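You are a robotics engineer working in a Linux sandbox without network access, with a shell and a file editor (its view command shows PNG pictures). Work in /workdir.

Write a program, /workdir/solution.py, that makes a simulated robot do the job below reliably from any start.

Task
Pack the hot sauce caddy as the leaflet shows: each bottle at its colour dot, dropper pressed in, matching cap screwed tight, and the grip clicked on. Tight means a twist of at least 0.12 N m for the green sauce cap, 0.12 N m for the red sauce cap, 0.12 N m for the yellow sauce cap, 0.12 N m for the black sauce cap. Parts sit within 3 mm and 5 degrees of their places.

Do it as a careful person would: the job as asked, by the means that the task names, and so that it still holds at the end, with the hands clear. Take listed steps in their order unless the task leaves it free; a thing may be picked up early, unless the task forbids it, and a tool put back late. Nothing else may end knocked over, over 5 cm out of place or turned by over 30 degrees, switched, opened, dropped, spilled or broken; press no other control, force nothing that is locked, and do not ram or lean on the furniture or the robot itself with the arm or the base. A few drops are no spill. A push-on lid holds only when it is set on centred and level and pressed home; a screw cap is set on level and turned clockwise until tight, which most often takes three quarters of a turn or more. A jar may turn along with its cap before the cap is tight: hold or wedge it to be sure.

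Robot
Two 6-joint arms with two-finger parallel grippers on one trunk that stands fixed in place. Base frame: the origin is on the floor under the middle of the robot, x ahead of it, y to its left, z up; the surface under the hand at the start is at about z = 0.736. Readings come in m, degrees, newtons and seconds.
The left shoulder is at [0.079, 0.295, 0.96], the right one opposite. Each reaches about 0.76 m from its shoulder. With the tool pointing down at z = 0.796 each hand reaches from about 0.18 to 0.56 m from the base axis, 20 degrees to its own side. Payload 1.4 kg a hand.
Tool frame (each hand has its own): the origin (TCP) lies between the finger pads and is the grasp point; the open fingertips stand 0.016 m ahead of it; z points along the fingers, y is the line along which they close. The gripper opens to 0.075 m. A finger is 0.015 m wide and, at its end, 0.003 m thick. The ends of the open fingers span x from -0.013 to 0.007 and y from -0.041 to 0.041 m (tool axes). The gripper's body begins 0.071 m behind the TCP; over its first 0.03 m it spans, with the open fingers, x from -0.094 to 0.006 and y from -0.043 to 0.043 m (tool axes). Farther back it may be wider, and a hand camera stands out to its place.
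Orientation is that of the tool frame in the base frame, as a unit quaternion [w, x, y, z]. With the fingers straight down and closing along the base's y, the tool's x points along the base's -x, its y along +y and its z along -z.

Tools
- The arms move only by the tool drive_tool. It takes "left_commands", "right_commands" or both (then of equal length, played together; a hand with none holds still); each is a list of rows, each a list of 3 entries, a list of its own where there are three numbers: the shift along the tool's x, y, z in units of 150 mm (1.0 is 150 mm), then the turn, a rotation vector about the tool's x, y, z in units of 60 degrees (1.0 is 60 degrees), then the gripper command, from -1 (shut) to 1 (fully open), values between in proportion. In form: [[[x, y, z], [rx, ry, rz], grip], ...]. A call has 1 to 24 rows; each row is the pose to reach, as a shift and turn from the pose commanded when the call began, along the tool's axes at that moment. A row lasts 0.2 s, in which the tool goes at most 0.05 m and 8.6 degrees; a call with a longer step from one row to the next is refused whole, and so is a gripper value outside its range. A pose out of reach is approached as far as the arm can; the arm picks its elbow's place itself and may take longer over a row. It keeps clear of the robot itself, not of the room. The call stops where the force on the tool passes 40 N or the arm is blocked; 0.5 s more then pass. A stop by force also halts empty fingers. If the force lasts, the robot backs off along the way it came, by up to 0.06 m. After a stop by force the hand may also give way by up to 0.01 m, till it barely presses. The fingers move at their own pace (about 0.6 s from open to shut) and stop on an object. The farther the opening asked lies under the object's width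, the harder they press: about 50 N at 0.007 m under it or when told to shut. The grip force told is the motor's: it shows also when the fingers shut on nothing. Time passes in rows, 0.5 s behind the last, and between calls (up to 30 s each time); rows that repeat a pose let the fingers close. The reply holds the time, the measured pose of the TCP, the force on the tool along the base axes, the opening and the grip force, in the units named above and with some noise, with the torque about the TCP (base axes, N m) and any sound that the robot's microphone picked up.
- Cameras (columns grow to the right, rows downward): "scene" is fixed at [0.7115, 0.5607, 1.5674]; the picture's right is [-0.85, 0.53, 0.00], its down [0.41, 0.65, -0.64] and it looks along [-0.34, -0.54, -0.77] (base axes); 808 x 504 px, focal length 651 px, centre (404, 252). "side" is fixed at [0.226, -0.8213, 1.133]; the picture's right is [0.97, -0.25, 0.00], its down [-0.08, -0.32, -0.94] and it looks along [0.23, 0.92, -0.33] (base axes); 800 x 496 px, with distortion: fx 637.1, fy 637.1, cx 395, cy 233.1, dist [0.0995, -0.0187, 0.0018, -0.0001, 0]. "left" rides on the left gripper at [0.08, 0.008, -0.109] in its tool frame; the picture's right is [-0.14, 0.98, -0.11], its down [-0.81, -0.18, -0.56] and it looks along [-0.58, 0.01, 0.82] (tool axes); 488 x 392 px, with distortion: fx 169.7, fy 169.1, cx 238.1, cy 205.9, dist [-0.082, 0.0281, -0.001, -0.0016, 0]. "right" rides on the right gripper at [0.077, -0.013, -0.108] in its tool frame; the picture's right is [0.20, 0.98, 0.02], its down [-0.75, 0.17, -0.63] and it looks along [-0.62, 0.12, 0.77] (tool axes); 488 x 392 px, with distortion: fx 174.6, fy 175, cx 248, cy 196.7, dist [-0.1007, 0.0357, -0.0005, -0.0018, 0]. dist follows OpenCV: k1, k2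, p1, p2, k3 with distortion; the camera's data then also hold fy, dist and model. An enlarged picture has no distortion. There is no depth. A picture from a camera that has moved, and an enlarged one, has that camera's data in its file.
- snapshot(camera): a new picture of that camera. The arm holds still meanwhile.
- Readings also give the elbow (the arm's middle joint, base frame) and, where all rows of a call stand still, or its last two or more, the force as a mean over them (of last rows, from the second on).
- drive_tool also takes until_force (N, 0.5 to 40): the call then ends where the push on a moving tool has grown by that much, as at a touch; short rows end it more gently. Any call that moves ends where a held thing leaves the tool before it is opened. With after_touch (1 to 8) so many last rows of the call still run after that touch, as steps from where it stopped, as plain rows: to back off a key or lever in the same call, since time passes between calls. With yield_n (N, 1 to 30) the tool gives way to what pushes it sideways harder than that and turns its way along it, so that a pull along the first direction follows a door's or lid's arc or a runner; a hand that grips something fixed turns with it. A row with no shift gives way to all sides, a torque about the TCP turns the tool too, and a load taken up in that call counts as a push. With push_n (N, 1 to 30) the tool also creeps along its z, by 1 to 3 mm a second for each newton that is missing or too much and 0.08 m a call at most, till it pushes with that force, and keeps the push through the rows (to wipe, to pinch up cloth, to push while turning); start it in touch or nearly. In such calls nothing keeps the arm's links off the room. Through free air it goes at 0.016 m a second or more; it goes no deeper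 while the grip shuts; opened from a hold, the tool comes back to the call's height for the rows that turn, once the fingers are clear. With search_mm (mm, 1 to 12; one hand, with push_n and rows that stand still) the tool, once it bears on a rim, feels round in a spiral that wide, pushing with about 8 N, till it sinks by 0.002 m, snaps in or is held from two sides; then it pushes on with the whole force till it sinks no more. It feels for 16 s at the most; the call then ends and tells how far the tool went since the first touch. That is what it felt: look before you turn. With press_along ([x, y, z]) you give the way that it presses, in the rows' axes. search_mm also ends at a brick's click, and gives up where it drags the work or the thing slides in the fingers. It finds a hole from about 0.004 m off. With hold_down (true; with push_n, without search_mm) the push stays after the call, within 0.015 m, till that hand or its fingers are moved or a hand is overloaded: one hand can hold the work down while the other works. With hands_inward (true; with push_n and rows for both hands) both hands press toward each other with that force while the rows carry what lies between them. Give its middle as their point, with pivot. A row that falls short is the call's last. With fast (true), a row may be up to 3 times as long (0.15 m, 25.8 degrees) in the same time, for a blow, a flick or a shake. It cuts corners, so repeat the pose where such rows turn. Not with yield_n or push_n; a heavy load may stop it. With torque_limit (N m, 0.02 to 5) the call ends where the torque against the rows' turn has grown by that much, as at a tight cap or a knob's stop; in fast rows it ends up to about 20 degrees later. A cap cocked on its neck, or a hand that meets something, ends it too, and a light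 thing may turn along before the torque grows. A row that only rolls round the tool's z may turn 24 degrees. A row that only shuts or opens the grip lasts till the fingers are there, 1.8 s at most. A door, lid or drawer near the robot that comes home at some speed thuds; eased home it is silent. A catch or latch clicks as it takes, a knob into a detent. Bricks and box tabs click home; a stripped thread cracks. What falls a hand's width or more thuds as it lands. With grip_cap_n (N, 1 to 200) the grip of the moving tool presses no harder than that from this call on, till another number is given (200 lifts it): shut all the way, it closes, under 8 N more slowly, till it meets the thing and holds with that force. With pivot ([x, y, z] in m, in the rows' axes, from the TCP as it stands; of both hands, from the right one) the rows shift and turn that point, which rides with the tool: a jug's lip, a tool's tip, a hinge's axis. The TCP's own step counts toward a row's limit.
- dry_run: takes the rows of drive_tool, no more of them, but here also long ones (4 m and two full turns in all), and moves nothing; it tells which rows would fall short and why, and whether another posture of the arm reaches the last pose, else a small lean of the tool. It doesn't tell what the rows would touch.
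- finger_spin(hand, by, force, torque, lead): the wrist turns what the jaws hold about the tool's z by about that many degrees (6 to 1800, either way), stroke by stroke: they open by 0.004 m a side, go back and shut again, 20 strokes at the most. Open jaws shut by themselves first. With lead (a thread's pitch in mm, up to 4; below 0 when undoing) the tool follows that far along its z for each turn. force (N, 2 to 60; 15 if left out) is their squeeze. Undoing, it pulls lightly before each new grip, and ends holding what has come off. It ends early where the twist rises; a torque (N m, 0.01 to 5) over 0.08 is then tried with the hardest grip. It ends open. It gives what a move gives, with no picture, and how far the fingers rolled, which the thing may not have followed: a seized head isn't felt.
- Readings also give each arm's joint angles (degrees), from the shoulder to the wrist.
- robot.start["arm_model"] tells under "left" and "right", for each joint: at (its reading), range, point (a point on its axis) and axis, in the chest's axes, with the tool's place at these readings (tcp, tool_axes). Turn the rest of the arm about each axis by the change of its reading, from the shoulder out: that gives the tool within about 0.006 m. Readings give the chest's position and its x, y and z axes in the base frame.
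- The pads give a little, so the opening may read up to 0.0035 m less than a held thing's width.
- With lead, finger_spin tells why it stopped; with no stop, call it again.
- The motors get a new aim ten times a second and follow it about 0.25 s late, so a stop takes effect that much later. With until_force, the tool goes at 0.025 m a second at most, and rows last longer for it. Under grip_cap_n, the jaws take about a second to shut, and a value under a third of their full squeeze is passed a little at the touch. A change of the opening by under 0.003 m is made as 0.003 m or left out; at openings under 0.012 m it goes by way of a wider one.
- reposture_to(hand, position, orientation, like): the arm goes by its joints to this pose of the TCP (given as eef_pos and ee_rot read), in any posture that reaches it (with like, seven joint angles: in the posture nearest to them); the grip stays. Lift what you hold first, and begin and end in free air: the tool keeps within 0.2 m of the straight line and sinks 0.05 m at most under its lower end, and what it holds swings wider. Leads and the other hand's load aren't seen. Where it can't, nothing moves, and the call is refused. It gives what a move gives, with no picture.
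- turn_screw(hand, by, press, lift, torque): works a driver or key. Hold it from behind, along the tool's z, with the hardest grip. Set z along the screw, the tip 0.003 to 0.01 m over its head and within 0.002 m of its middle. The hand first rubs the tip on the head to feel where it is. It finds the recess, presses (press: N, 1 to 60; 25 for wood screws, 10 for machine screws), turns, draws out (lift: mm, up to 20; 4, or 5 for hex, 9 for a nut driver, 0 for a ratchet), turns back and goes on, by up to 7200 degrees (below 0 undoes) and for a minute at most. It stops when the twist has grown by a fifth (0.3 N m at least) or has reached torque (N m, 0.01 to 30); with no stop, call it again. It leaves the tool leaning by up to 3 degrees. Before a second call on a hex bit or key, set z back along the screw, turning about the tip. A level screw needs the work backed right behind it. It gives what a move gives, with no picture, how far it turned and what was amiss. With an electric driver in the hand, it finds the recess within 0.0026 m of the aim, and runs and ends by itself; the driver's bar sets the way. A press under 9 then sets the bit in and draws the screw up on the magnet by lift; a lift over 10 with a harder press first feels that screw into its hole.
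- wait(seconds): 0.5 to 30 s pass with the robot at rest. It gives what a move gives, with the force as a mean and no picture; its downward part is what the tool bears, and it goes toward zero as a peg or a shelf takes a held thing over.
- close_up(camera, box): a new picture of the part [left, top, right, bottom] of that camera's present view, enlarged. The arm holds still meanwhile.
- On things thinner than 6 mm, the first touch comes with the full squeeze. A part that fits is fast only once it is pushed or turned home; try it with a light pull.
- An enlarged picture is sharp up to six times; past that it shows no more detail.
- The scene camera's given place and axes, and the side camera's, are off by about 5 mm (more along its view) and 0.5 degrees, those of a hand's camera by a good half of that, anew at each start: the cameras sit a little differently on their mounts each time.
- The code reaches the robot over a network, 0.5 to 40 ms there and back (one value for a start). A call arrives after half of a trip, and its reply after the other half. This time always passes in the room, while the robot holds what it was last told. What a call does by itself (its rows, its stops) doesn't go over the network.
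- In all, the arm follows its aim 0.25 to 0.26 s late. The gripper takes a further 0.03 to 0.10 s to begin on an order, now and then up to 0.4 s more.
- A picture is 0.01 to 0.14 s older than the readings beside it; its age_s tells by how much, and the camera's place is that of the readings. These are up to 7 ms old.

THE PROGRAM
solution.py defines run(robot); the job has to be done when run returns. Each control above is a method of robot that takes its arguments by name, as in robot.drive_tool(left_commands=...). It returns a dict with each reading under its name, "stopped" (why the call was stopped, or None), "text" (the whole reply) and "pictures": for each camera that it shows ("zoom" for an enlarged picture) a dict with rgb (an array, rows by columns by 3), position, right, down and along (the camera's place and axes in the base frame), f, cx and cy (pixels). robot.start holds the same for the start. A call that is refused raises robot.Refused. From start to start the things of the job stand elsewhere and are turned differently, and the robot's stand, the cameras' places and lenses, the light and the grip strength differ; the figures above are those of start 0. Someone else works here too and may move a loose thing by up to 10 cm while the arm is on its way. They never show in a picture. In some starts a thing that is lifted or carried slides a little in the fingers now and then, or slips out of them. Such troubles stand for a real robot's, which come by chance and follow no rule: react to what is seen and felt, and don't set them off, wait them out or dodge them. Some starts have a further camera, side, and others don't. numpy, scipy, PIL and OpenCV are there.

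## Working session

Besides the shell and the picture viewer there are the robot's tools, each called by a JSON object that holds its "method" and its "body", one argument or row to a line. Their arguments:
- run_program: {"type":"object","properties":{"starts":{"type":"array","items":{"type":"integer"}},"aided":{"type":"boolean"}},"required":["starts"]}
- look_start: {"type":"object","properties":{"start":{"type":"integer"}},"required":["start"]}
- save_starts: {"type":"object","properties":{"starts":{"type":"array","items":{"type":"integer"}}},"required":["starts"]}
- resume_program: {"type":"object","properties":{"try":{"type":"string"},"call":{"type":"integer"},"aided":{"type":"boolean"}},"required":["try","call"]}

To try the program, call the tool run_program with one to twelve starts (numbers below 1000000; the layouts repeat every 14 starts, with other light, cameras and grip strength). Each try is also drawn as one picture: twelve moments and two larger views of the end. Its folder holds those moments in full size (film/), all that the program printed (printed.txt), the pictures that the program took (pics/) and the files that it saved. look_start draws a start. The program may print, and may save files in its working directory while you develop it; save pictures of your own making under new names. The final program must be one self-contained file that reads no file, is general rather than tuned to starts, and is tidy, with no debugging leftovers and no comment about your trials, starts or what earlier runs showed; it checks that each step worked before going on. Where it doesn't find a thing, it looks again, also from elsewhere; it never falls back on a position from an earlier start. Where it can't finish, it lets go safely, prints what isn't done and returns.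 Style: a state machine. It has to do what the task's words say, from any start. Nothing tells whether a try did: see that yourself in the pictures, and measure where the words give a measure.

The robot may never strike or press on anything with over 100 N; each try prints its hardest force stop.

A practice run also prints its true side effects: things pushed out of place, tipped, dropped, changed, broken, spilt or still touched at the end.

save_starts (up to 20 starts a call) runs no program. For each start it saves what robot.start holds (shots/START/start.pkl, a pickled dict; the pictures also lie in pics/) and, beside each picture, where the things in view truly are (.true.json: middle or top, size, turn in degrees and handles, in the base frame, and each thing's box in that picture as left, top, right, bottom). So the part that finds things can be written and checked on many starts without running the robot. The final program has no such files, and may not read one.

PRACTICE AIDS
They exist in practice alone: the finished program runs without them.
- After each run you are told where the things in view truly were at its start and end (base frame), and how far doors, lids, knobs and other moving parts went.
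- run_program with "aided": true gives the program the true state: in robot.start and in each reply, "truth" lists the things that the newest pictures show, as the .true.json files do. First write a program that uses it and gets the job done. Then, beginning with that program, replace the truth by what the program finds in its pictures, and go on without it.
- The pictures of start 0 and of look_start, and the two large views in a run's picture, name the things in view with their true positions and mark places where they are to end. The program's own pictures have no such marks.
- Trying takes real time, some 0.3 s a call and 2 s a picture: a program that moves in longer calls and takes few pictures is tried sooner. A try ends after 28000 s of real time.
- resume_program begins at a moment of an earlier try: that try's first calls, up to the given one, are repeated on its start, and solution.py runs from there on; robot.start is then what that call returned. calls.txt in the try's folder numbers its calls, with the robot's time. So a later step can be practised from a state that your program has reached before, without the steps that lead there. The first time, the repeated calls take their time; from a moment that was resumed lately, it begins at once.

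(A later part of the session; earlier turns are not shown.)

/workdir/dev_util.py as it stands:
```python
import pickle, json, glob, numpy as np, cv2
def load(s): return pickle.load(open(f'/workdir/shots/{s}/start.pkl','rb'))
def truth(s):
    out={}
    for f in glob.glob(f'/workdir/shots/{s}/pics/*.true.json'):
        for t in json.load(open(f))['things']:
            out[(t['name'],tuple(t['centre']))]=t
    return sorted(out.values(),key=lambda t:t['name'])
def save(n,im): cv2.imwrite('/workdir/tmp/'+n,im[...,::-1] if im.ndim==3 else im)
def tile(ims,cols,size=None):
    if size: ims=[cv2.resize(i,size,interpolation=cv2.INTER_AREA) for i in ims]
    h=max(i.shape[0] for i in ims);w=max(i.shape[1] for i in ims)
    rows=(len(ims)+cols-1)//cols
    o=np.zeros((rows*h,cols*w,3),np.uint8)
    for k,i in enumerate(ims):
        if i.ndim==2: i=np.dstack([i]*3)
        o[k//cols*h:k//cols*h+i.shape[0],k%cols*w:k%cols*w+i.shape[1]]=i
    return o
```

View /workdir/runs/002_start0/film.png

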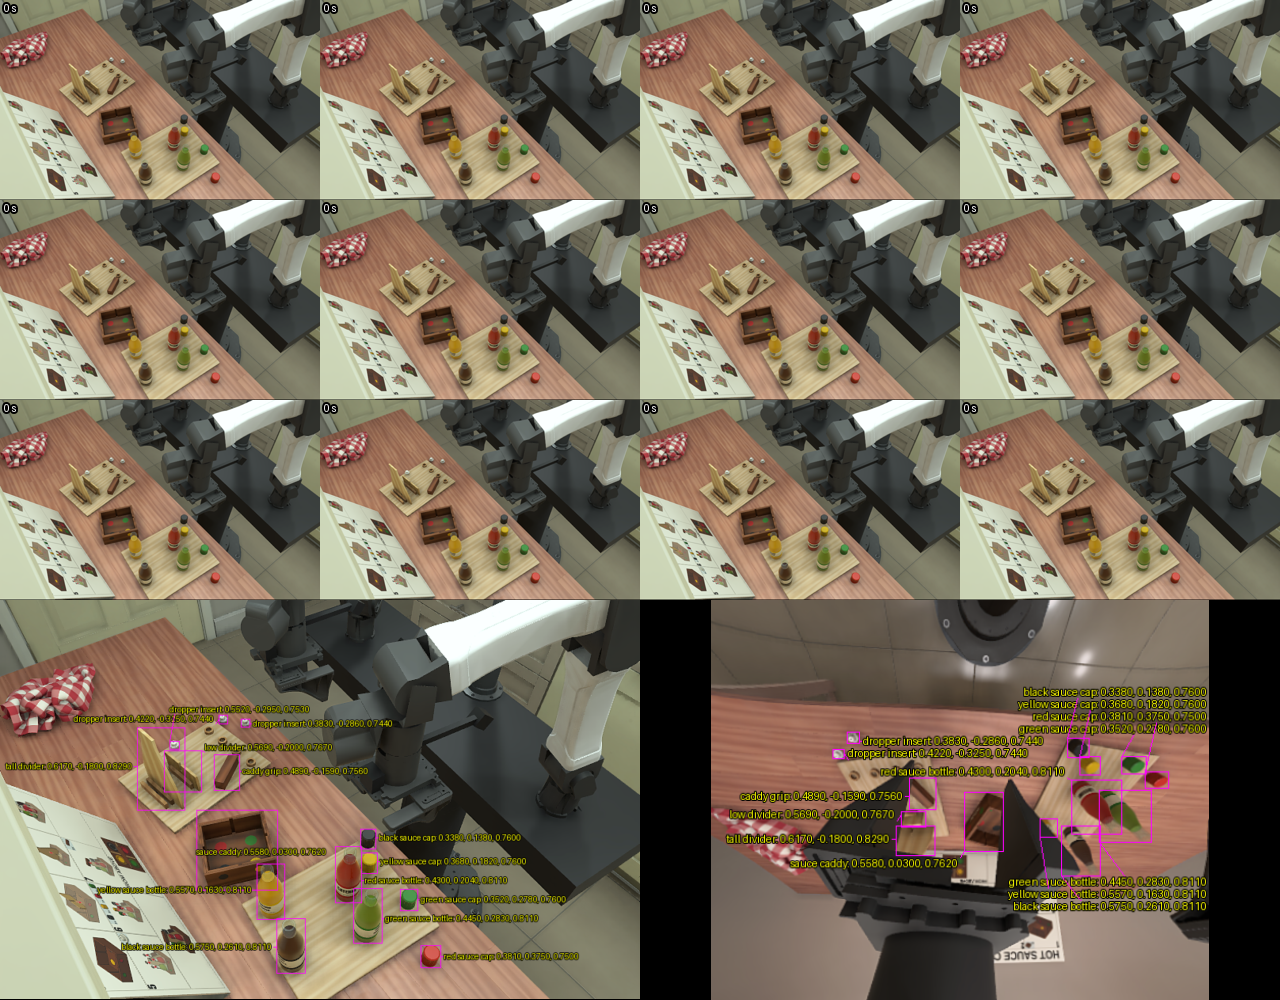

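```bash
cd /workdir; cat >> dev_util.py <<'E'
def rd(f): return cv2.imread(f)[...,::-1].copy()
E
cat > mont.py <<'E'
import sys
from dev_util import *
# usage: mont.py out cols scale files...
out,cols,sc=sys.argv[1],int(sys.argv[2]),float(sys.argv[3])
ims=[]
for f in sys.argv[4:]:
    i=rd(f); i=cv2.resize(i,None,fx=sc,fy=sc,interpolation=cv2.INTER_AREA if sc<1 else cv2.INTER_CUBIC)
    cv2.putText(i,f.split('/')[-1][:-4],(3,14),0,0.5,(0,255,255),1); ims.append(i)
save(out,tile(ims,cols))
E
python3 mont.py a.png 2 1 runs/002_start0/pics/00[1-6]_zoom.png
```

```text
(no output)
```

View /workdir/tmp/a.png

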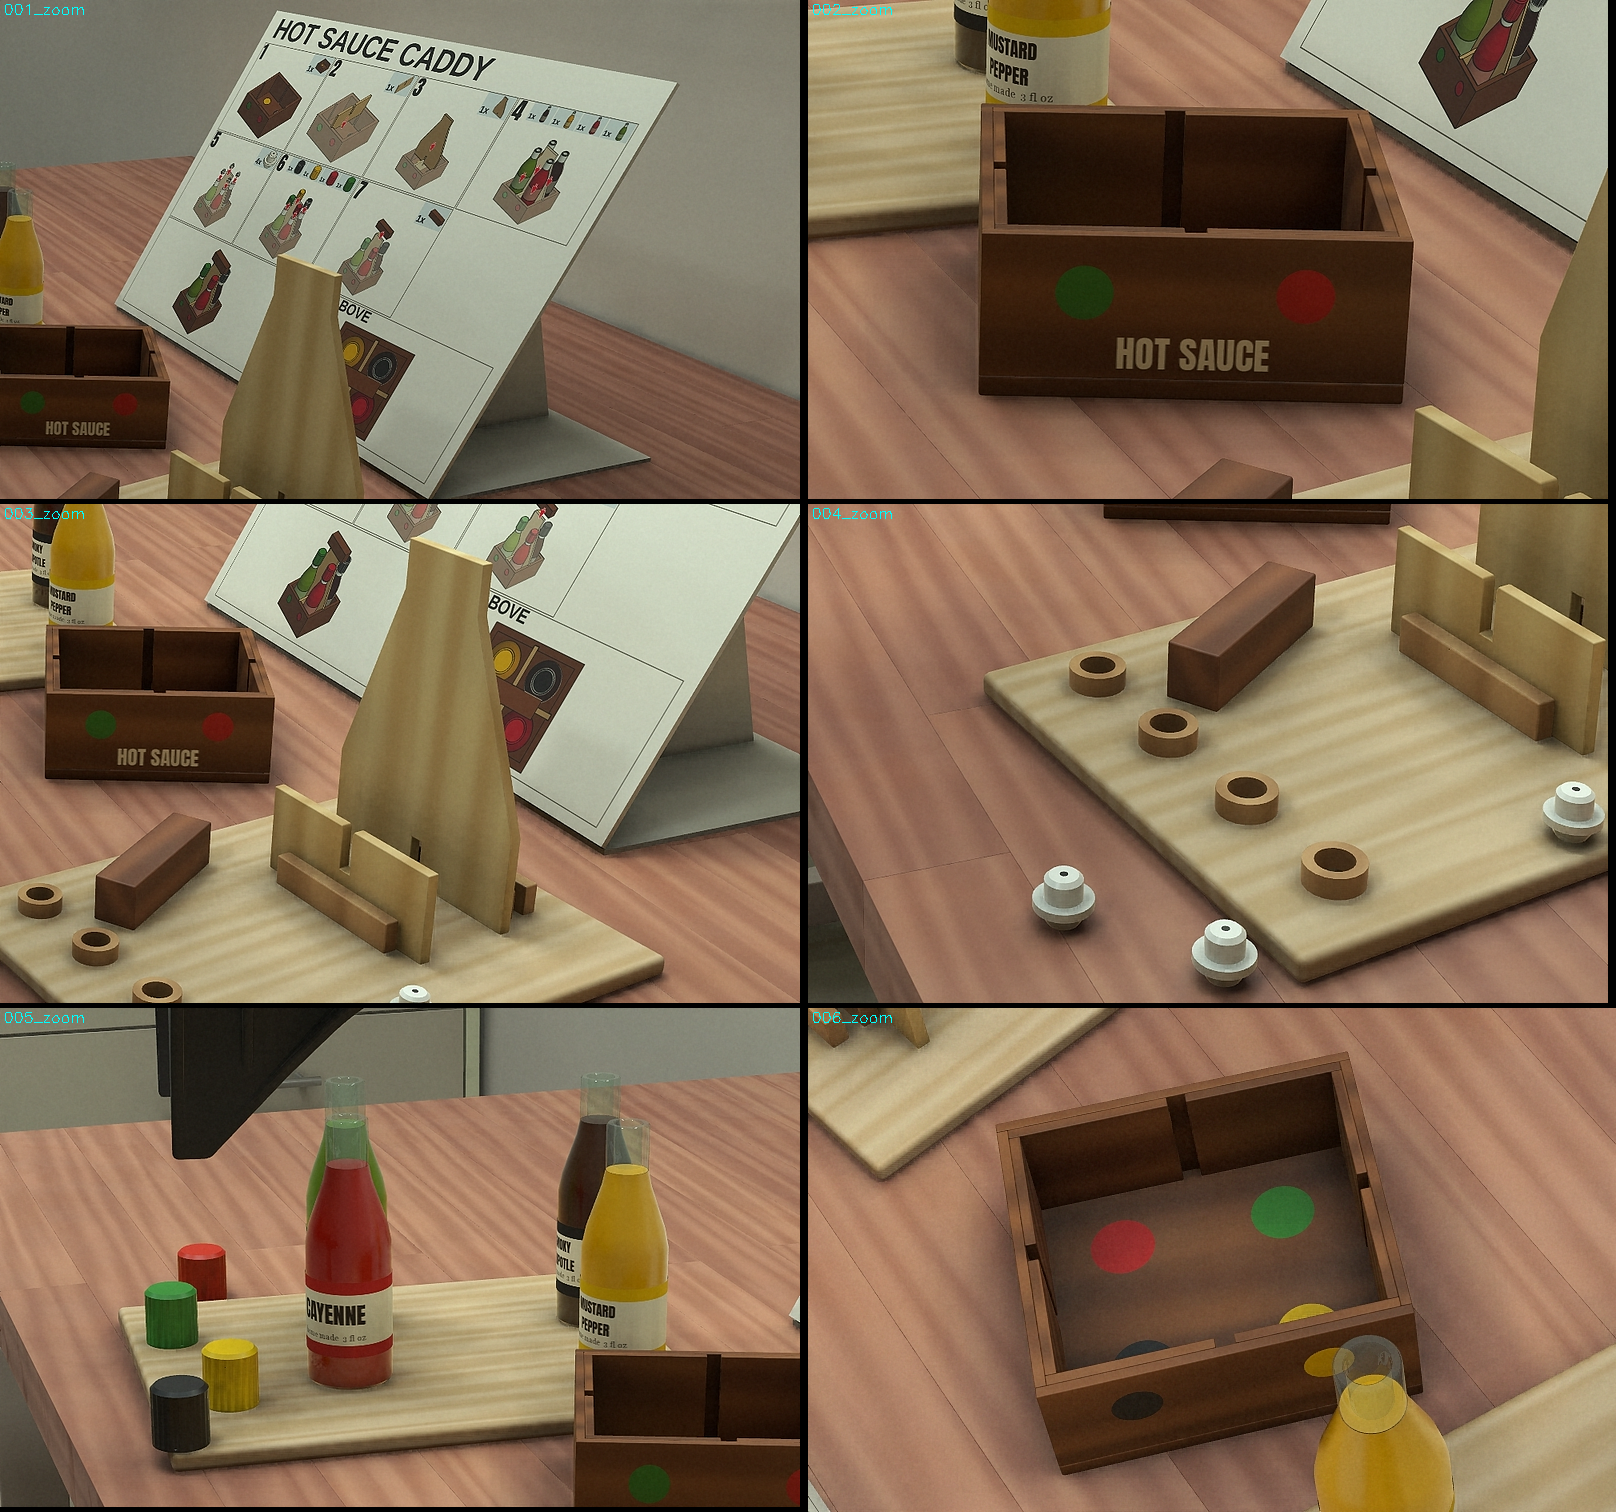

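```bash
cd /workdir; cat > solution.py <<'E'
import time, os
def run(robot):
    print(os.getcwd(), os.listdir('.'))
    def t(f,**k):
        t0=time.time(); r=f(**k); t1=time.time()
        print('--- %.2f s'%(t1-t0), type(r), type(r.get('pictures')), list(r.get('pictures',{}).keys()), [x for x in r.keys()]); print(r['text']); return r
    r=t(robot.drive_tool,left_commands=[[[-0.1*i,0,0.05*i],[0,0,0],1] for i in range(1,5)])
    t0=time.time()
    for c,p in r['pictures'].items():
        print(c,type(p),p['rgb'].shape,time.time()-t0)
    r=t(robot.drive_tool,left_commands=[[[0,0,0],[0,0,0],-1] for i in range(1,5)])
    r=t(robot.drive_tool,left_commands=[[[0,0,0],[0,0,0],-1] for i in range(24)])
    r=t(robot.snapshot,camera='left')
    r=t(robot.close_up,camera='left',box=[160,140,320,270])
    r=t(robot.wait,seconds=5)
    r=t(robot.dry_run,left_commands=[[[-2,0,0],[0,0,0],1]])
    r=t(robot.reposture_to,hand='left',position=[0.33,0.1,1.0],orientation=[0,0,1,0])
    r=t(robot.finger_spin,hand='left',by=200,force=15,torque=0.15,lead=3)
    open('test.txt','w').write('x')
E
```

```text
(no output)
```

{"method": "run_program", "body": {
  "starts": [0]
}}

```text
start 0: the program ran to its end; ended at 17 s after 9 calls; force stops 0; side effects: none; picture: runs/003_start0/film.png
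truly, at the start (base frame, m): sauce caddy middle [0.558, 0.03, 0.762], turned -17.0 degrees; low divider middle [0.569, -0.2, 0.767], turned 104.0 degrees; tall divider middle [0.617, -0.18, 0.829], turned 103.0 degrees; green sauce bottle middle [0.445, 0.283, 0.811], turned 23.0 degrees; red sauce bottle middle [0.43, 0.204, 0.811], turned 142.0 degrees; yellow sauce bottle middle [0.557, 0.163, 0.811], turned -61.0 degrees; black sauce bottle middle [0.575, 0.261, 0.811], turned 97.0 degrees; caddy grip middle [0.489, -0.159, 0.756], turned -138.0 degrees; dropper insert middle [0.422, -0.325, 0.744], turned -19.0 degrees; green sauce cap middle [0.352, 0.278, 0.76], turned -94.0 degrees; dropper insert middle [0.383, -0.286, 0.744], turned -66.0 degrees; red sauce cap middle [0.381, 0.375, 0.75], turned -63.0 degrees; dropper insert middle [0.552, -0.295, 0.753], turned -171.0 degrees; yellow sauce cap middle [0.368, 0.182, 0.76], turned -41.0 degrees; dropper insert middle [0.599, -0.323, 0.744], turned 120.0 degrees; black sauce cap middle [0.338, 0.138, 0.76], turned -128.0 degrees
truly, at the end (base frame, m): sauce caddy middle [0.558, 0.03, 0.762], turned -17.0 degrees; low divider middle [0.569, -0.2, 0.767], turned 104.0 degrees; tall divider middle [0.617, -0.18, 0.829], turned 103.0 degrees; green sauce bottle middle [0.445, 0.283, 0.811], turned 23.0 degrees; red sauce bottle middle [0.43, 0.204, 0.811], turned 142.0 degrees; yellow sauce bottle middle [0.557, 0.163, 0.811], turned -61.0 degrees; black sauce bottle middle [0.575, 0.261, 0.811], turned 97.0 degrees; caddy grip middle [0.489, -0.159, 0.756], turned -138.0 degrees; dropper insert middle [0.422, -0.325, 0.744], turned -19.0 degrees; green sauce cap middle [0.352, 0.278, 0.76], turned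 -94.0 degrees; dropper insert middle [0.383, -0.286, 0.744], turned -66.0 degrees; red sauce cap middle [0.381, 0.375, 0.75], turned -63.0 degrees; dropper insert middle [0.552, -0.295, 0.753], turned -171.0 degrees; yellow sauce cap middle [0.368, 0.182, 0.76], turned -41.0 degrees; dropper insert middle [0.599, -0.323, 0.744], turned 120.0 degrees; black sauce cap middle [0.338, 0.138, 0.76], turned -128.0 degrees
ort by 0.206 m and 0.0 degrees; no clear posture reaches the last pose from here)
--- 0.51 s <class 'dict'> <class 'dict'> [] ['stopped', 'text', 'time', 'left_eef_pos', 'left_ee_rot', 'left_force', 'left_ft_torque', 'left_finger_gap', 'left_grasp_force', 'left_joint angles', 'left_elbow', 'right_eef_pos', 'right_ee_rot', 'right_force', 'right_ft_torque', 'right_finger_gap', 'right_grasp_force', 'right_joint angles', 'right_elbow', 'chest position', 'chest axes', 'pictures']
time: 15.1
left_eef_pos: [0.3322, 0.0955, 0.99]
left_ee_rot: [-0.001, 0.025, 1.0, -0.002]
left_force: [0.3, 0.3, -1.2]
left_ft_torque: [-0.02, -0.06, 0.02]
left_finger_gap: 0.0
left_grasp_force: 38.5
left_joint angles: [33.1, 23.9, 0.0, 73.2, 82.8, 89.8, 30.2]
left_elbow: [0.1668, 0.231, 1.2011]
right_eef_pos: [0.318, -0.0894, 0.9652]
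right_ee_rot: [-0.004, -0.008, 1.0, 0.005]
right_force: [-0.3, 0.4, -0.3]
right_ft_torque: [0.0, -0.01, 0.01]
right_finger_gap: 0.0749
right_grasp_force: 0.0
right_joint angles: [34.6, 21.4, 0.0, 82.5, 76.1, 89.3, 33.8]
right_elbow: [0.1561, -0.234, 1.2059]
chest position: [0.0001, 0.0, 0.9602]
chest axes: [[1.0, 0.0, 0.0], [0.0, 1.0, -0.0001], [0.0, 0.0001, 1.0]]
--- 0.93 s <class 'dict'> <class 'dict'> [] ['stopped', 'text', 'time', 'left_eef_pos', 'left_ee_rot', 'left_force', 'left_mean force', 'left_ft_torque', 'left_finger_gap', 'left_grasp_force', 'left_joint angles', 'left_elbow', 'right_eef_pos', 'right_ee_rot', 'right_force', 'right_mean force', 'right_ft_torque', 'right_finger_gap', 'right_grasp_force', 'right_joint angles', 'right_elbow', 'chest position', 'chest axes', 'fingers rolled', 'strokes', 'pictures']
time: 17.1
left_eef_pos: [0.3282, 0.0981, 0.991]
left_ee_rot: [-0.01, 0.01, 1.0, 0.004]
left_force: [-0.7, -0.5, -0.6]
left_mean force: [-0.34, -0.07, -1.07]
left_ft_torque: [-0.05, -0.03, -0.05]
left_finger_gap: 0.0
left_grasp_force: 38.5
left_joint angles: [32.9, 24.0, 0.0, 73.2, 84.2, 89.8, 31.8]
left_elbow: [0.1668, 0.231, 1.2011]
right_eef_pos: [0.318, -0.0894, 0.9652]
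right_ee_rot: [-0.004, -0.008, 1.0, 0.005]
right_force: [0.4, 0.0, -0.6]
right_mean force: [0.14, 0.18, -0.21]
right_ft_torque: [0.03, 0.02, 0.03]
right_finger_gap: 0.0749
right_grasp_force: 0.0
right_joint angles: [34.6, 21.4, 0.0, 82.5, 76.1, 89.3, 33.8]
right_elbow: [0.1561, -0.234, 1.2059]
chest position: [0.0001, 0.0, 0.9602]
chest axes: [[1.0, 0.0, 0.0], [0.0, 1.0, 0.0], [0.0, 0.0, 1.0]]
fingers rolled: 0.0
strokes: 0
stopped: the jaws are shut, and hold nothing
```

```bash
cd /workdir; ls -R runs/003*; cat runs/003*/calls.txt; grep -v '^right_\|^chest' runs/003*/printed.txt
```

```text
runs/003_start0:
calls.txt
film
film.png
pics
printed.txt
solution.py
test.txt

runs/003_start0/film:
00_0s.png
01_0s.png
02_8s.png
03_8s.png
04_8s.png
05_8s.png
06_14s.png
07_14s.png
08_14s.png
09_14s.png
10_17s.png
11_17s.png

runs/003_start0/pics:
000_left.json
000_left.png
000_right.json
000_right.png
000_scene.json
000_scene.png
000_side.json
000_side.png
005_left.json
005_left.png
006_zoom.json
006_zoom.png
1 1.4 s drive_tool
2 3.1 s drive_tool
3 8.4 s drive_tool
4 8.5 s snapshot
5 8.5 s close_up
6 14.1 s wait
7 14.1 s dry_run
8 15.1 s reposture_to
9 17.1 s finger_spin
/workdir/runs/003_start0 ['.link', 'solution.py', 'printed.txt', 'pics']
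--- 0.65 s <class 'dict'> <class 'dict'> [] ['stopped', 'text', 'time', 'left_eef_pos', 'left_ee_rot', 'left_force', 'left_ft_torque', 'left_finger_gap', 'left_grasp_force', 'left_joint angles', 'left_elbow', 'right_eef_pos', 'right_ee_rot', 'right_force', 'right_ft_torque', 'right_finger_gap', 'right_grasp_force', 'right_joint angles', 'right_elbow', "left joints allow a turn about the tool's z of", 'chest position', 'chest axes', 'pictures']
time: 1.4
left_eef_pos: [0.3843, 0.215, 0.9362]
left_ee_rot: [-0.003, 0.002, 1.0, 0.001]
left_force: [-2.9, -0.1, -0.5]
left_ft_torque: [0.01, 0.04, 0.02]
left_finger_gap: 0.0749
left_grasp_force: 0.1
left_joint angles: [13.0, 24.2, 0.0, 85.2, 71.0, 90.0, 12.8]
left_elbow: [0.185, 0.2708, 1.2011]
left joints allow a turn about the tool's z of: [130.0, -110.0]
--- 0.75 s <class 'dict'> <class 'dict'> [] ['stopped', 'text', 'time', 'left_eef_pos', 'left_ee_rot', 'left_force', 'left_mean force', 'left_ft_torque', 'left_finger_gap', 'left_grasp_force', 'left_joint angles', 'left_elbow', 'right_eef_pos', 'right_ee_rot', 'right_force', 'right_mean force', 'right_ft_torque', 'right_finger_gap', 'right_grasp_force', 'right_joint angles', 'right_elbow', "left joints allow a turn about the tool's z of", 'chest position', 'chest axes', 'pictures']
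time: 3.1
left_eef_pos: [0.386, 0.2152, 0.9372]
left_ee_rot: [0.0, 0.002, 1.0, 0.0]
left_force: [-2.8, -0.5, -0.3]
left_mean force: [-3.1, 0.37, -0.95]
left_ft_torque: [0.0, 0.01, 0.02]
left_finger_gap: 0.0
left_grasp_force: 38.5
left_joint angles: [12.9, 24.3, 0.0, 84.7, 71.0, 90.0, 12.8]
left_elbow: [0.185, 0.2708, 1.2011]
left joints allow a turn about the tool's z of: [130.0, -110.0]
--- 2.13 s <class 'dict'> <class 'dict'> [] ['stopped', 'text', 'time', 'left_eef_pos', 'left_ee_rot', 'left_force', 'left_mean force', 'left_ft_torque', 'left_finger_gap', 'left_grasp_force', 'left_joint angles', 'left_elbow', 'right_eef_pos', 'right_ee_rot', 'right_force', 'right_mean force', 'right_ft_torque', 'right_finger_gap', 'right_grasp_force', 'right_joint angles', 'right_elbow', "left joints allow a turn about the tool's z of", 'chest position', 'chest axes', 'pictures']
time: 8.4
left_eef_pos: [0.386, 0.2152, 0.9372]
left_ee_rot: [0.0, 0.002, 1.0, 0.0]
left_force: [-3.6, 1.0, -0.8]
left_mean force: [-3.24, 0.42, -0.93]
left_ft_torque: [0.01, -0.03, 0.01]
left_finger_gap: 0.0
left_grasp_force: 38.6
left_joint angles: [12.9, 24.3, 0.0, 84.7, 71.0, 90.0, 12.8]
left_elbow: [0.185, 0.2708, 1.2011]
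left joints allow a turn about the tool's z of: [130.0, -110.0]
--- 0.49 s <class 'dict'> <class 'dict'> ['left'] ['stopped', 'text', 'taken', 'pictures']
taken
--- 0.30 s <class 'dict'> <class 'dict'> ['zoom'] ['stopped', 'text', '2.91 times; it has an f, cx and cy of its own', 'pictures']
2.91 times; it has an f, cx and cy of its own
--- 2.21 s <class 'dict'> <class 'dict'> [] ['stopped', 'text', 'time', 'left_eef_pos', 'left_ee_rot', 'left_force', 'left_mean force', 'left_ft_torque', 'left_finger_gap', 'left_grasp_force', 'left_joint angles', 'left_elbow', 'right_eef_pos', 'right_ee_rot', 'right_force', 'right_mean force', 'right_ft_torque', 'right_finger_gap', 'right_grasp_force', 'right_joint angles', 'right_elbow', 'chest position', 'chest axes', 'pictures']
time: 14.1
left_eef_pos: [0.3861, 0.2152, 0.9372]
left_ee_rot: [0.0, 0.002, 1.0, 0.0]
left_force: [-3.5, 0.3, -0.4]
left_mean force: [-3.06, 0.29, -0.73]
left_ft_torque: [0.0, 0.02, 0.05]
left_finger_gap: 0.0
left_grasp_force: 38.0
left_joint angles: [12.9, 24.3, 0.0, 84.7, 71.0, 90.0, 12.8]
left_elbow: [0.185, 0.2708, 1.2011]
--- 0.20 s <class 'dict'> <class 'dict'> [] ['stopped', 'text', 'left hand would fall short', 'pictures']
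left hand would fall short: row 1 (row 1: joint 4 at its end (1 is at the shoulder); short by 0.206 m and 0.0 degrees; no clear posture reaches the last pose from here)
--- 0.51 s <class 'dict'> <class 'dict'> [] ['stopped', 'text', 'time', 'left_eef_pos', 'left_ee_rot', 'left_force', 'left_ft_torque', 'left_finger_gap', 'left_grasp_force', 'left_joint angles', 'left_elbow', 'right_eef_pos', 'right_ee_rot', 'right_force', 'right_ft_torque', 'right_finger_gap', 'right_grasp_force', 'right_joint angles', 'right_elbow', 'chest position', 'chest axes', 'pictures']
time: 15.1
left_eef_pos: [0.3322, 0.0955, 0.99]
left_ee_rot: [-0.001, 0.025, 1.0, -0.002]
left_force: [0.3, 0.3, -1.2]
left_ft_torque: [-0.02, -0.06, 0.02]
left_finger_gap: 0.0
left_grasp_force: 38.5
left_joint angles: [33.1, 23.9, 0.0, 73.2, 82.8, 89.8, 30.2]
left_elbow: [0.1668, 0.231, 1.2011]
--- 0.93 s <class 'dict'> <class 'dict'> [] ['stopped', 'text', 'time', 'left_eef_pos', 'left_ee_rot', 'left_force', 'left_mean force', 'left_ft_torque', 'left_finger_gap', 'left_grasp_force', 'left_joint angles', 'left_elbow', 'right_eef_pos', 'right_ee_rot', 'right_force', 'right_mean force', 'right_ft_torque', 'right_finger_gap', 'right_grasp_force', 'right_joint angles', 'right_elbow', 'chest position', 'chest axes', 'fingers rolled', 'strokes', 'pictures']
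time: 17.1
left_eef_pos: [0.3282, 0.0981, 0.991]
left_ee_rot: [-0.01, 0.01, 1.0, 0.004]
left_force: [-0.7, -0.5, -0.6]
left_mean force: [-0.34, -0.07, -1.07]
left_ft_torque: [-0.05, -0.03, -0.05]
left_finger_gap: 0.0
left_grasp_force: 38.5
left_joint angles: [32.9, 24.0, 0.0, 73.2, 84.2, 89.8, 31.8]
left_elbow: [0.1668, 0.231, 1.2011]
fingers rolled: 0.0
strokes: 0
stopped: the jaws are shut, and hold nothing
```

{"method": "save_starts", "body": {
  "starts": [14,15,16,17,18,19,20,21,22,23,24,25,26,27,28,29,30,31,32,33]
}}

```text
shots/14: start.pkl, pics/000_scene.true.json, pics/000_right.true.json, pics/000_left.true.json, pics/000_side.true.json
shots/15: start.pkl, pics/000_scene.true.json, pics/000_right.true.json, pics/000_left.true.json, pics/000_side.true.json
shots/16: start.pkl, pics/000_scene.true.json, pics/000_right.true.json, pics/000_left.true.json, pics/000_side.true.json
shots/17: start.pkl, pics/000_scene.true.json, pics/000_right.true.json, pics/000_left.true.json, pics/000_side.true.json
shots/18: start.pkl, pics/000_scene.true.json, pics/000_right.true.json, pics/000_left.true.json, pics/000_side.true.json
shots/19: start.pkl, pics/000_scene.true.json, pics/000_right.true.json, pics/000_left.true.json, pics/000_side.true.json
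shots/20: start.pkl, pics/000_scene.true.json, pics/000_right.true.json, pics/000_left.true.json, pics/000_side.true.json
shots/21: start.pkl, pics/000_scene.true.json, pics/000_right.true.json, pics/000_left.true.json, pics/000_side.true.json
shots/22: start.pkl, pics/000_scene.true.json, pics/000_right.true.json, pics/000_left.true.json, pics/000_side.true.json
shots/23: start.pkl, pics/000_scene.true.json, pics/000_right.true.json, pics/000_left.true.json, pics/000_side.true.json
shots/24: start.pkl, pics/000_scene.true.json, pics/000_right.true.json, pics/000_left.true.json, pics/000_side.true.json
shots/25: start.pkl, pics/000_scene.true.json, pics/000_right.true.json, pics/000_left.true.json, pics/000_side.true.json
shots/26: start.pkl, pics/000_scene.true.json, pics/000_right.true.json, pics/000_left.true.json, pics/000_side.true.json
shots/27: start.pkl, pics/000_scene.true.json, pics/000_right.true.json, pics/000_left.true.json, pics/000_side.true.json
shots/28: start.pkl, pics/000_scene.true.json, pics/000_right.true.json, pics/000_left.true.json, pics/000_side.true.json
shots/29: start.pkl, pics/000_scene.true.json, pics/000_right.true.json, pics/000_left.true.json, pics/000_side.true.json
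shots/30: start.pkl, pics/000_scene.true.json, pics/000_right.true.json, pics/000_left.true.json, pics/000_side.true.json
shots/31: start.pkl, pics/000_scene.true.json, pics/000_right.true.json, pics/000_left.true.json, pics/000_side.true.json
shots/32: start.pkl, pics/000_scene.true.json, pics/000_right.true.json, pics/000_left.true.json, pics/000_side.true.json
shots/33: start.pkl, pics/000_scene.true.json, pics/000_right.true.json, pics/000_left.true.json, pics/000_side.true.json
```

{"method": "save_starts", "body": {
  "starts": [34,35,36,37,38,39,40,41,42,43,44,45,46,47,48,49,50,51,52,53]
}}

```text
shots/34: start.pkl, pics/000_scene.true.json, pics/000_right.true.json, pics/000_left.true.json, pics/000_side.true.json
shots/35: start.pkl, pics/000_scene.true.json, pics/000_right.true.json, pics/000_left.true.json, pics/000_side.true.json
shots/36: start.pkl, pics/000_scene.true.json, pics/000_right.true.json, pics/000_left.true.json, pics/000_side.true.json
shots/37: start.pkl, pics/000_scene.true.json, pics/000_right.true.json, pics/000_left.true.json, pics/000_side.true.json
shots/38: start.pkl, pics/000_scene.true.json, pics/000_right.true.json, pics/000_left.true.json, pics/000_side.true.json
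shots/39: start.pkl, pics/000_scene.true.json, pics/000_right.true.json, pics/000_left.true.json, pics/000_side.true.json
shots/40: start.pkl, pics/000_scene.true.json, pics/000_right.true.json, pics/000_left.true.json, pics/000_side.true.json
shots/41: start.pkl, pics/000_scene.true.json, pics/000_right.true.json, pics/000_left.true.json, pics/000_side.true.json
shots/42: start.pkl, pics/000_scene.true.json, pics/000_right.true.json, pics/000_left.true.json, pics/000_side.true.json
shots/43: start.pkl, pics/000_scene.true.json, pics/000_right.true.json, pics/000_left.true.json, pics/000_side.true.json
shots/44: start.pkl, pics/000_scene.true.json, pics/000_right.true.json, pics/000_left.true.json, pics/000_side.true.json
shots/45: start.pkl, pics/000_scene.true.json, pics/000_right.true.json, pics/000_left.true.json, pics/000_side.true.json
shots/46: start.pkl, pics/000_scene.true.json, pics/000_right.true.json, pics/000_left.true.json, pics/000_side.true.json
shots/47: start.pkl, pics/000_scene.true.json, pics/000_right.true.json, pics/000_left.true.json, pics/000_side.true.json
shots/48: start.pkl, pics/000_scene.true.json, pics/000_right.true.json, pics/000_left.true.json, pics/000_side.true.json
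shots/49: start.pkl, pics/000_scene.true.json, pics/000_right.true.json, pics/000_left.true.json, pics/000_side.true.json
shots/50: start.pkl, pics/000_scene.true.json, pics/000_right.true.json, pics/000_left.true.json, pics/000_side.true.json
shots/51: start.pkl, pics/000_scene.true.json, pics/000_right.true.json, pics/000_left.true.json, pics/000_side.true.json
shots/52: start.pkl, pics/000_scene.true.json, pics/000_right.true.json, pics/000_left.true.json, pics/000_side.true.json
shots/53: start.pkl, pics/000_scene.true.json, pics/000_right.true.json, pics/000_left.true.json, pics/000_side.true.json
```

```bash
cd /workdir; python3 -c "
from dev_util import *
for l in range(14):
  for s in range(l,54,14):
    d=load(s); T=truth(s); g=lambda n:[t for t in T if t['name']==n]
    c=g('sauce caddy')[0]; td=g('tall divider')[0]
    print(s,'side' in d['pictures'],d['pictures']['scene']['position'].round(2),'caddy',c['centre'][:2],c['yaw'],c['size'][0],'z',c['foot_top_z'][0],'tall',td['centre'][:2],td['yaw'],td['size'][2],len(T),[(t['name'].replace('sauce ',''),t['centre'][:2],t['tilt']) for t in T if t['tilt']], [(t['name'],t['size']) for t in T if 'board' in t['name'] or t['name'].split()[-1] not in 'bottle cap grip insert divider caddy'])
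"
```

```text
0 True [0.71 0.56 1.57] caddy [0.558, 0.03] -17.0 0.125 z 0.735 tall [0.617, -0.18] 103.0 0.167 16 [] []
14 True [0.5  0.76 1.35] caddy [0.558, 0.03] -17.0 0.125 z 0.735 tall [0.617, -0.18] 103.0 0.167 16 [] []
28 True [ 0.63 -0.69  1.43] caddy [0.558, 0.03] -17.0 0.125 z 0.735 tall [0.617, -0.18] 103.0 0.167 16 [] []
42 True [0.63 0.54 1.58] caddy [0.558, 0.03] -17.0 0.125 z 0.735 tall [0.617, -0.18] 103.0 0.167 16 [] []
1 True [0.57 0.66 1.42] caddy [0.594, -0.051] -94.0 0.124 z 0.741 tall [0.582, -0.276] 76.0 0.166 16 [('dropper insert', [0.608, -0.377], 50)] []
15 True [ 0.38 -0.78  1.42] caddy [0.594, -0.051] -94.0 0.124 z 0.741 tall [0.582, -0.276] 76.0 0.166 16 [('dropper insert', [0.608, -0.377], 50)] []
29 True [ 0.78 -0.4   1.64] caddy [0.594, -0.051] -94.0 0.124 z 0.741 tall [0.581, -0.276] 76.0 0.166 16 [('dropper insert', [0.608, -0.377], 50)] []
43 True [ 0.35 -0.8   1.38] caddy [0.594, -0.051] -94.0 0.124 z 0.741 tall [0.582, -0.276] 76.0 0.166 16 [('dropper insert', [0.608, -0.377], 50)] []
2 True [0.61 0.63 1.39] caddy [0.496, -0.066] 147.0 0.125 z 0.747 tall [0.515, -0.285] 75.0 0.166 16 [] []
16 True [0.74 0.48 1.5 ] caddy [0.496, -0.066] 147.0 0.125 z 0.747 tall [0.515, -0.285] 75.0 0.166 16 [] []
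30 True [0.68 0.62 1.89] caddy [0.496, -0.066] 147.0 0.125 z 0.747 tall [0.515, -0.285] 75.0 0.166 16 [] []
44 True [0.66 0.46 1.56] caddy [0.496, -0.066] 147.0 0.125 z 0.747 tall [0.515, -0.285] 75.0 0.166 16 [] []
3 True [ 0.63 -0.66  1.5 ] caddy [0.524, 0.031] -26.0 0.127 z 0.734 tall [0.569, -0.164] 83.0 0.169 16 [] []
17 True [ 0.46 -0.53  1.66] caddy [0.524, 0.031] -26.0 0.127 z 0.734 tall [0.569, -0.164] 83.0 0.169 16 [] []
31 True [ 0.06 -0.4   1.66] caddy [0.524, 0.031] -26.0 0.127 z 0.734 tall [0.569, -0.164] 83.0 0.169 16 [] []
45 True [ 0.28 -0.52  1.65] caddy [0.524, 0.031] -26.0 0.127 z 0.734 tall [0.569, -0.164] 83.0 0.169 16 [] []
4 True [0.04 0.69 1.35] caddy [0.509, -0.038] -178.0 0.142 z 0.739 tall [0.556, -0.272] 89.0 0.189 16 [] []
18 True [0.64 0.61 1.49] caddy [0.509, -0.038] -178.0 0.142 z 0.739 tall [0.556, -0.272] 89.0 0.189 16 [] []
32 True [0.66 0.66 1.91] caddy [0.509, -0.038] -178.0 0.142 z 0.739 tall [0.556, -0.272] 89.0 0.189 16 [] []
46 True [ 0.46 -0.73  1.47] caddy [0.509, -0.038] -178.0 0.142 z 0.739 tall [0.556, -0.272] 89.0 0.189 16 [] []
5 True [ 0.64 -0.57  1.59] caddy [0.528, 0.037] -79.0 0.139 z 0.746 tall [0.567, -0.186] 105.0 0.185 16 [('green cap', [0.358, 0.242], 90)] []
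19 True [ 0.65 -0.64  1.51] caddy [0.528, 0.037] -79.0 0.139 z 0.746 tall [0.567, -0.187] 105.0 0.185 16 [('green cap', [0.358, 0.242], 90)] []
33 True [ 0.49 -0.96  1.73] caddy [0.528, 0.037] -79.0 0.139 z 0.746 tall [0.567, -0.186] 105.0 0.185 16 [('green cap', [0.358, 0.242], 90)] []
47 True [ 0.61 -0.89  1.78] caddy [0.528, 0.037] -79.0 0.139 z 0.746 tall [0.567, -0.187] 105.0 0.185 16 [('green cap', [0.358, 0.242], 90)] []
6 True [ 0.79 -0.66  1.88] caddy [0.584, 0.091] 101.0 0.125 z 0.736 tall [0.628, -0.196] 80.0 0.167 16 [] []
20 True [ 0.76 -0.53  1.52] caddy [0.584, 0.091] 101.0 0.125 z 0.736 tall [0.628, -0.196] 80.0 0.167 16 [] []
34 True [ 0.67 -0.58  1.52] caddy [0.584, 0.091] 101.0 0.125 z 0.736 tall [0.628, -0.196] 80.0 0.167 16 [] []
48 True [0.56 0.75 1.41] caddy [0.584, 0.091] 101.0 0.125 z 0.736 tall [0.628, -0.196] 80.0 0.167 16 [] []
7 True [-0.11  0.95  1.6 ] caddy [0.487, -0.014] 140.0 0.134 z 0.749 tall [0.575, -0.224] 94.0 0.178 16 [('yellow bottle', [0.684, 0.357], 92)] []
21 True [ 0.67 -0.73  1.46] caddy [0.487, -0.014] 140.0 0.134 z 0.749 tall [0.575, -0.224] 94.0 0.178 16 [('yellow bottle', [0.684, 0.357], 92)] []
35 True [ 0.55 -0.58  1.64] caddy [0.487, -0.014] 140.0 0.134 z 0.749 tall [0.575, -0.224] 94.0 0.178 16 [('yellow bottle', [0.684, 0.357], 92)] []
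49 True [ 0.48 -0.99  1.73] caddy [0.487, -0.014] 140.0 0.134 z 0.749 tall [0.575, -0.224] 94.0 0.178 16 [('yellow bottle', [0.684, 0.357], 92)] []
8 True [ 0.19 -0.81  1.37] caddy [0.518, -0.097] 137.0 0.131 z 0.741 tall [0.547, -0.332] 84.0 0.175 16 [] []
22 True [ 0.1  -0.73  1.44] caddy [0.518, -0.096] 137.0 0.131 z 0.741 tall [0.547, -0.332] 84.0 0.175 16 [] []
36 True [ 0.6  -0.65  1.53] caddy [0.518, -0.096] 137.0 0.131 z 0.741 tall [0.547, -0.332] 84.0 0.175 16 [] []
50 True [0.6  0.52 1.48] caddy [0.518, -0.096] 137.0 0.131 z 0.741 tall [0.547, -0.332] 84.0 0.175 16 [] []
9 True [ 0.41 -0.53  1.66] caddy [0.535, 0.013] -17.0 0.139 z 0.739 tall [0.574, -0.228] 73.0 0.186 16 [] []
23 True [ 0.64 -0.57  1.59] caddy [0.535, 0.013] -17.0 0.139 z 0.739 tall [0.574, -0.228] 73.0 0.186 16 [] []
37 True [0.6  0.88 1.8 ] caddy [0.535, 0.013] -17.0 0.139 z 0.739 tall [0.574, -0.228] 73.0 0.186 16 [] []
51 True [-0.02 -0.14  2.1 ] caddy [0.535, 0.013] -17.0 0.139 z 0.739 tall [0.574, -0.228] 73.0 0.186 16 [] []
10 True [ 0.15 -0.41  1.67] caddy [0.512, 0.14] 168.0 0.132 z 0.747 tall [0.63, -0.045] 110.0 0.176 16 [('dropper insert', [0.435, -0.059], 50)] [('bottle board', [0.22, 0.287, 0.01])]
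24 True [ 0.75 -0.42  1.62] caddy [0.512, 0.14] 168.0 0.132 z 0.747 tall [0.63, -0.045] 110.0 0.176 16 [('dropper insert', [0.435, -0.059], 50)] []
38 True [ 0.06 -0.3   1.7 ] caddy [0.512, 0.14] 168.0 0.132 z 0.747 tall [0.63, -0.045] 110.0 0.176 16 [('dropper insert', [0.435, -0.059], 50)] []
52 True [ 0.56 -0.51  1.62] caddy [0.512, 0.14] 168.0 0.132 z 0.747 tall [0.63, -0.045] 110.0 0.176 16 [('dropper insert', [0.435, -0.059], 50)] []
11 True [ 0.74 -0.47  1.55] caddy [0.452, 0.043] -5.0 0.131 z 0.744 tall [0.534, -0.161] 109.0 0.174 16 [('dropper insert', [0.32, -0.209], 18)] []
25 True [ 0.54 -0.56  1.58] caddy [0.452, 0.043] -5.0 0.131 z 0.744 tall [0.534, -0.161] 109.0 0.174 16 [('dropper insert', [0.32, -0.209], 18)] []
39 True [0.52 0.78 1.49] caddy [0.452, 0.043] -5.0 0.131 z 0.744 tall [0.534, -0.161] 109.0 0.174 16 [('dropper insert', [0.32, -0.209], 18)] []
53 True [ 0.77 -0.41  1.58] caddy [0.452, 0.043] -5.0 0.131 z 0.744 tall [0.534, -0.161] 109.0 0.174 16 [('dropper insert', [0.32, -0.209], 18)] []
12 True [0.67 0.58 1.46] caddy [0.424, -0.056] -91.0 0.122 z 0.731 tall [0.538, -0.343] 75.0 0.163 16 [('green bottle', [0.658, 0.145], 92)] []
26 True [ 0.62 -0.52  1.62] caddy [0.424, -0.056] -91.0 0.122 z 0.731 tall [0.538, -0.343] 75.0 0.163 16 [('green bottle', [0.658, 0.145], 92)] []
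40 True [0.64 0.47 1.57] caddy [0.424, -0.056] -91.0 0.122 z 0.731 tall [0.538, -0.343] 75.0 0.163 16 [('green bottle', [0.658, 0.145], 92)] []
13 True [0.75 0.58 1.56] caddy [0.535, 0.033] 113.0 0.127 z 0.743 tall [0.558, -0.252] 70.0 0.17 16 [('black cap', [0.331, 0.264], 90)] []
27 True [ 0.25 -0.5   1.66] caddy [0.535, 0.033] 113.0 0.127 z 0.743 tall [0.558, -0.252] 70.0 0.17 16 [('black cap', [0.331, 0.264], 90)] []
41 True [ 0.65 -0.46  1.66] caddy [0.535, 0.033] 113.0 0.127 z 0.743 tall [0.558, -0.252] 70.0 0.17 16 [('black cap', [0.331, 0.264], 90)] []
```

```bash
cd /workdir; cat >> dev_util.py <<'E'
def proj(p,X):
    d=np.asarray(X,float)-np.array(p['position']); z=d@np.array(p['along'])
    x=d@np.array(p['right'])/z; y=d@np.array(p['down'])/z
    if 'dist' in p:
        k1,k2,p1,p2,k3=p['dist']; r=x*x+y*y; g=1+k1*r+k2*r*r+k3*r**3
        x,y=x*g+2*p1*x*y+p2*(r+2*x*x), y*g+p1*(r+2*y*y)+2*p2*x*y
    return np.stack([p['f']*x+p['cx'],p.get('fy',p['f'])*y+p['cy']],-1)
def ortho(p,z,x=(0.15,0.85),y=(-0.6,0.65),res=0.002):
    X,Y=np.meshgrid(np.arange(x[1],x[0],-res),np.arange(y[1],y[0],-res),indexing='ij')
    uv=proj(p,np.stack([X,Y,0*X+z],-1)).astype(np.float32)-0.5
    return cv2.remap(p['rgb'],uv[...,0],uv[...,1],cv2.INTER_LINEAR)
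E
python3 -c "
from dev_util import *
ims=[]
for l in range(14):
    s=min(range(l,54,14),key=lambda s:load(s)['pictures']['scene']['along'][2]+(1 if load(s)['pictures']['scene']['position'][0]<0.45 else 0))
    z=[t for t in truth(s) if t['name']=='sauce caddy'][0]['foot_top_z'][0]
    im=ortho(load(s)['pictures']['scene'],z,res=0.0024)
    f=lambda x,y:(int((0.65-y)/.0024),int((0.85-x)/.0024))
    for y in(.3,-.3): cv2.circle(im,f(.06,y),int(.45/.0024),(0,255,255),1)
    for x in np.arange(.2,.85,.1):
        for y in np.arange(-.5,.61,.1): cv2.circle(im,f(x,y),1,(0,0,255),-1)
    cv2.putText(im,str(s),(5,20),0,.7,(255,255,255),2); ims.append(im)
save('a.png',tile(ims,3))
"
```

```text
(no output)
```

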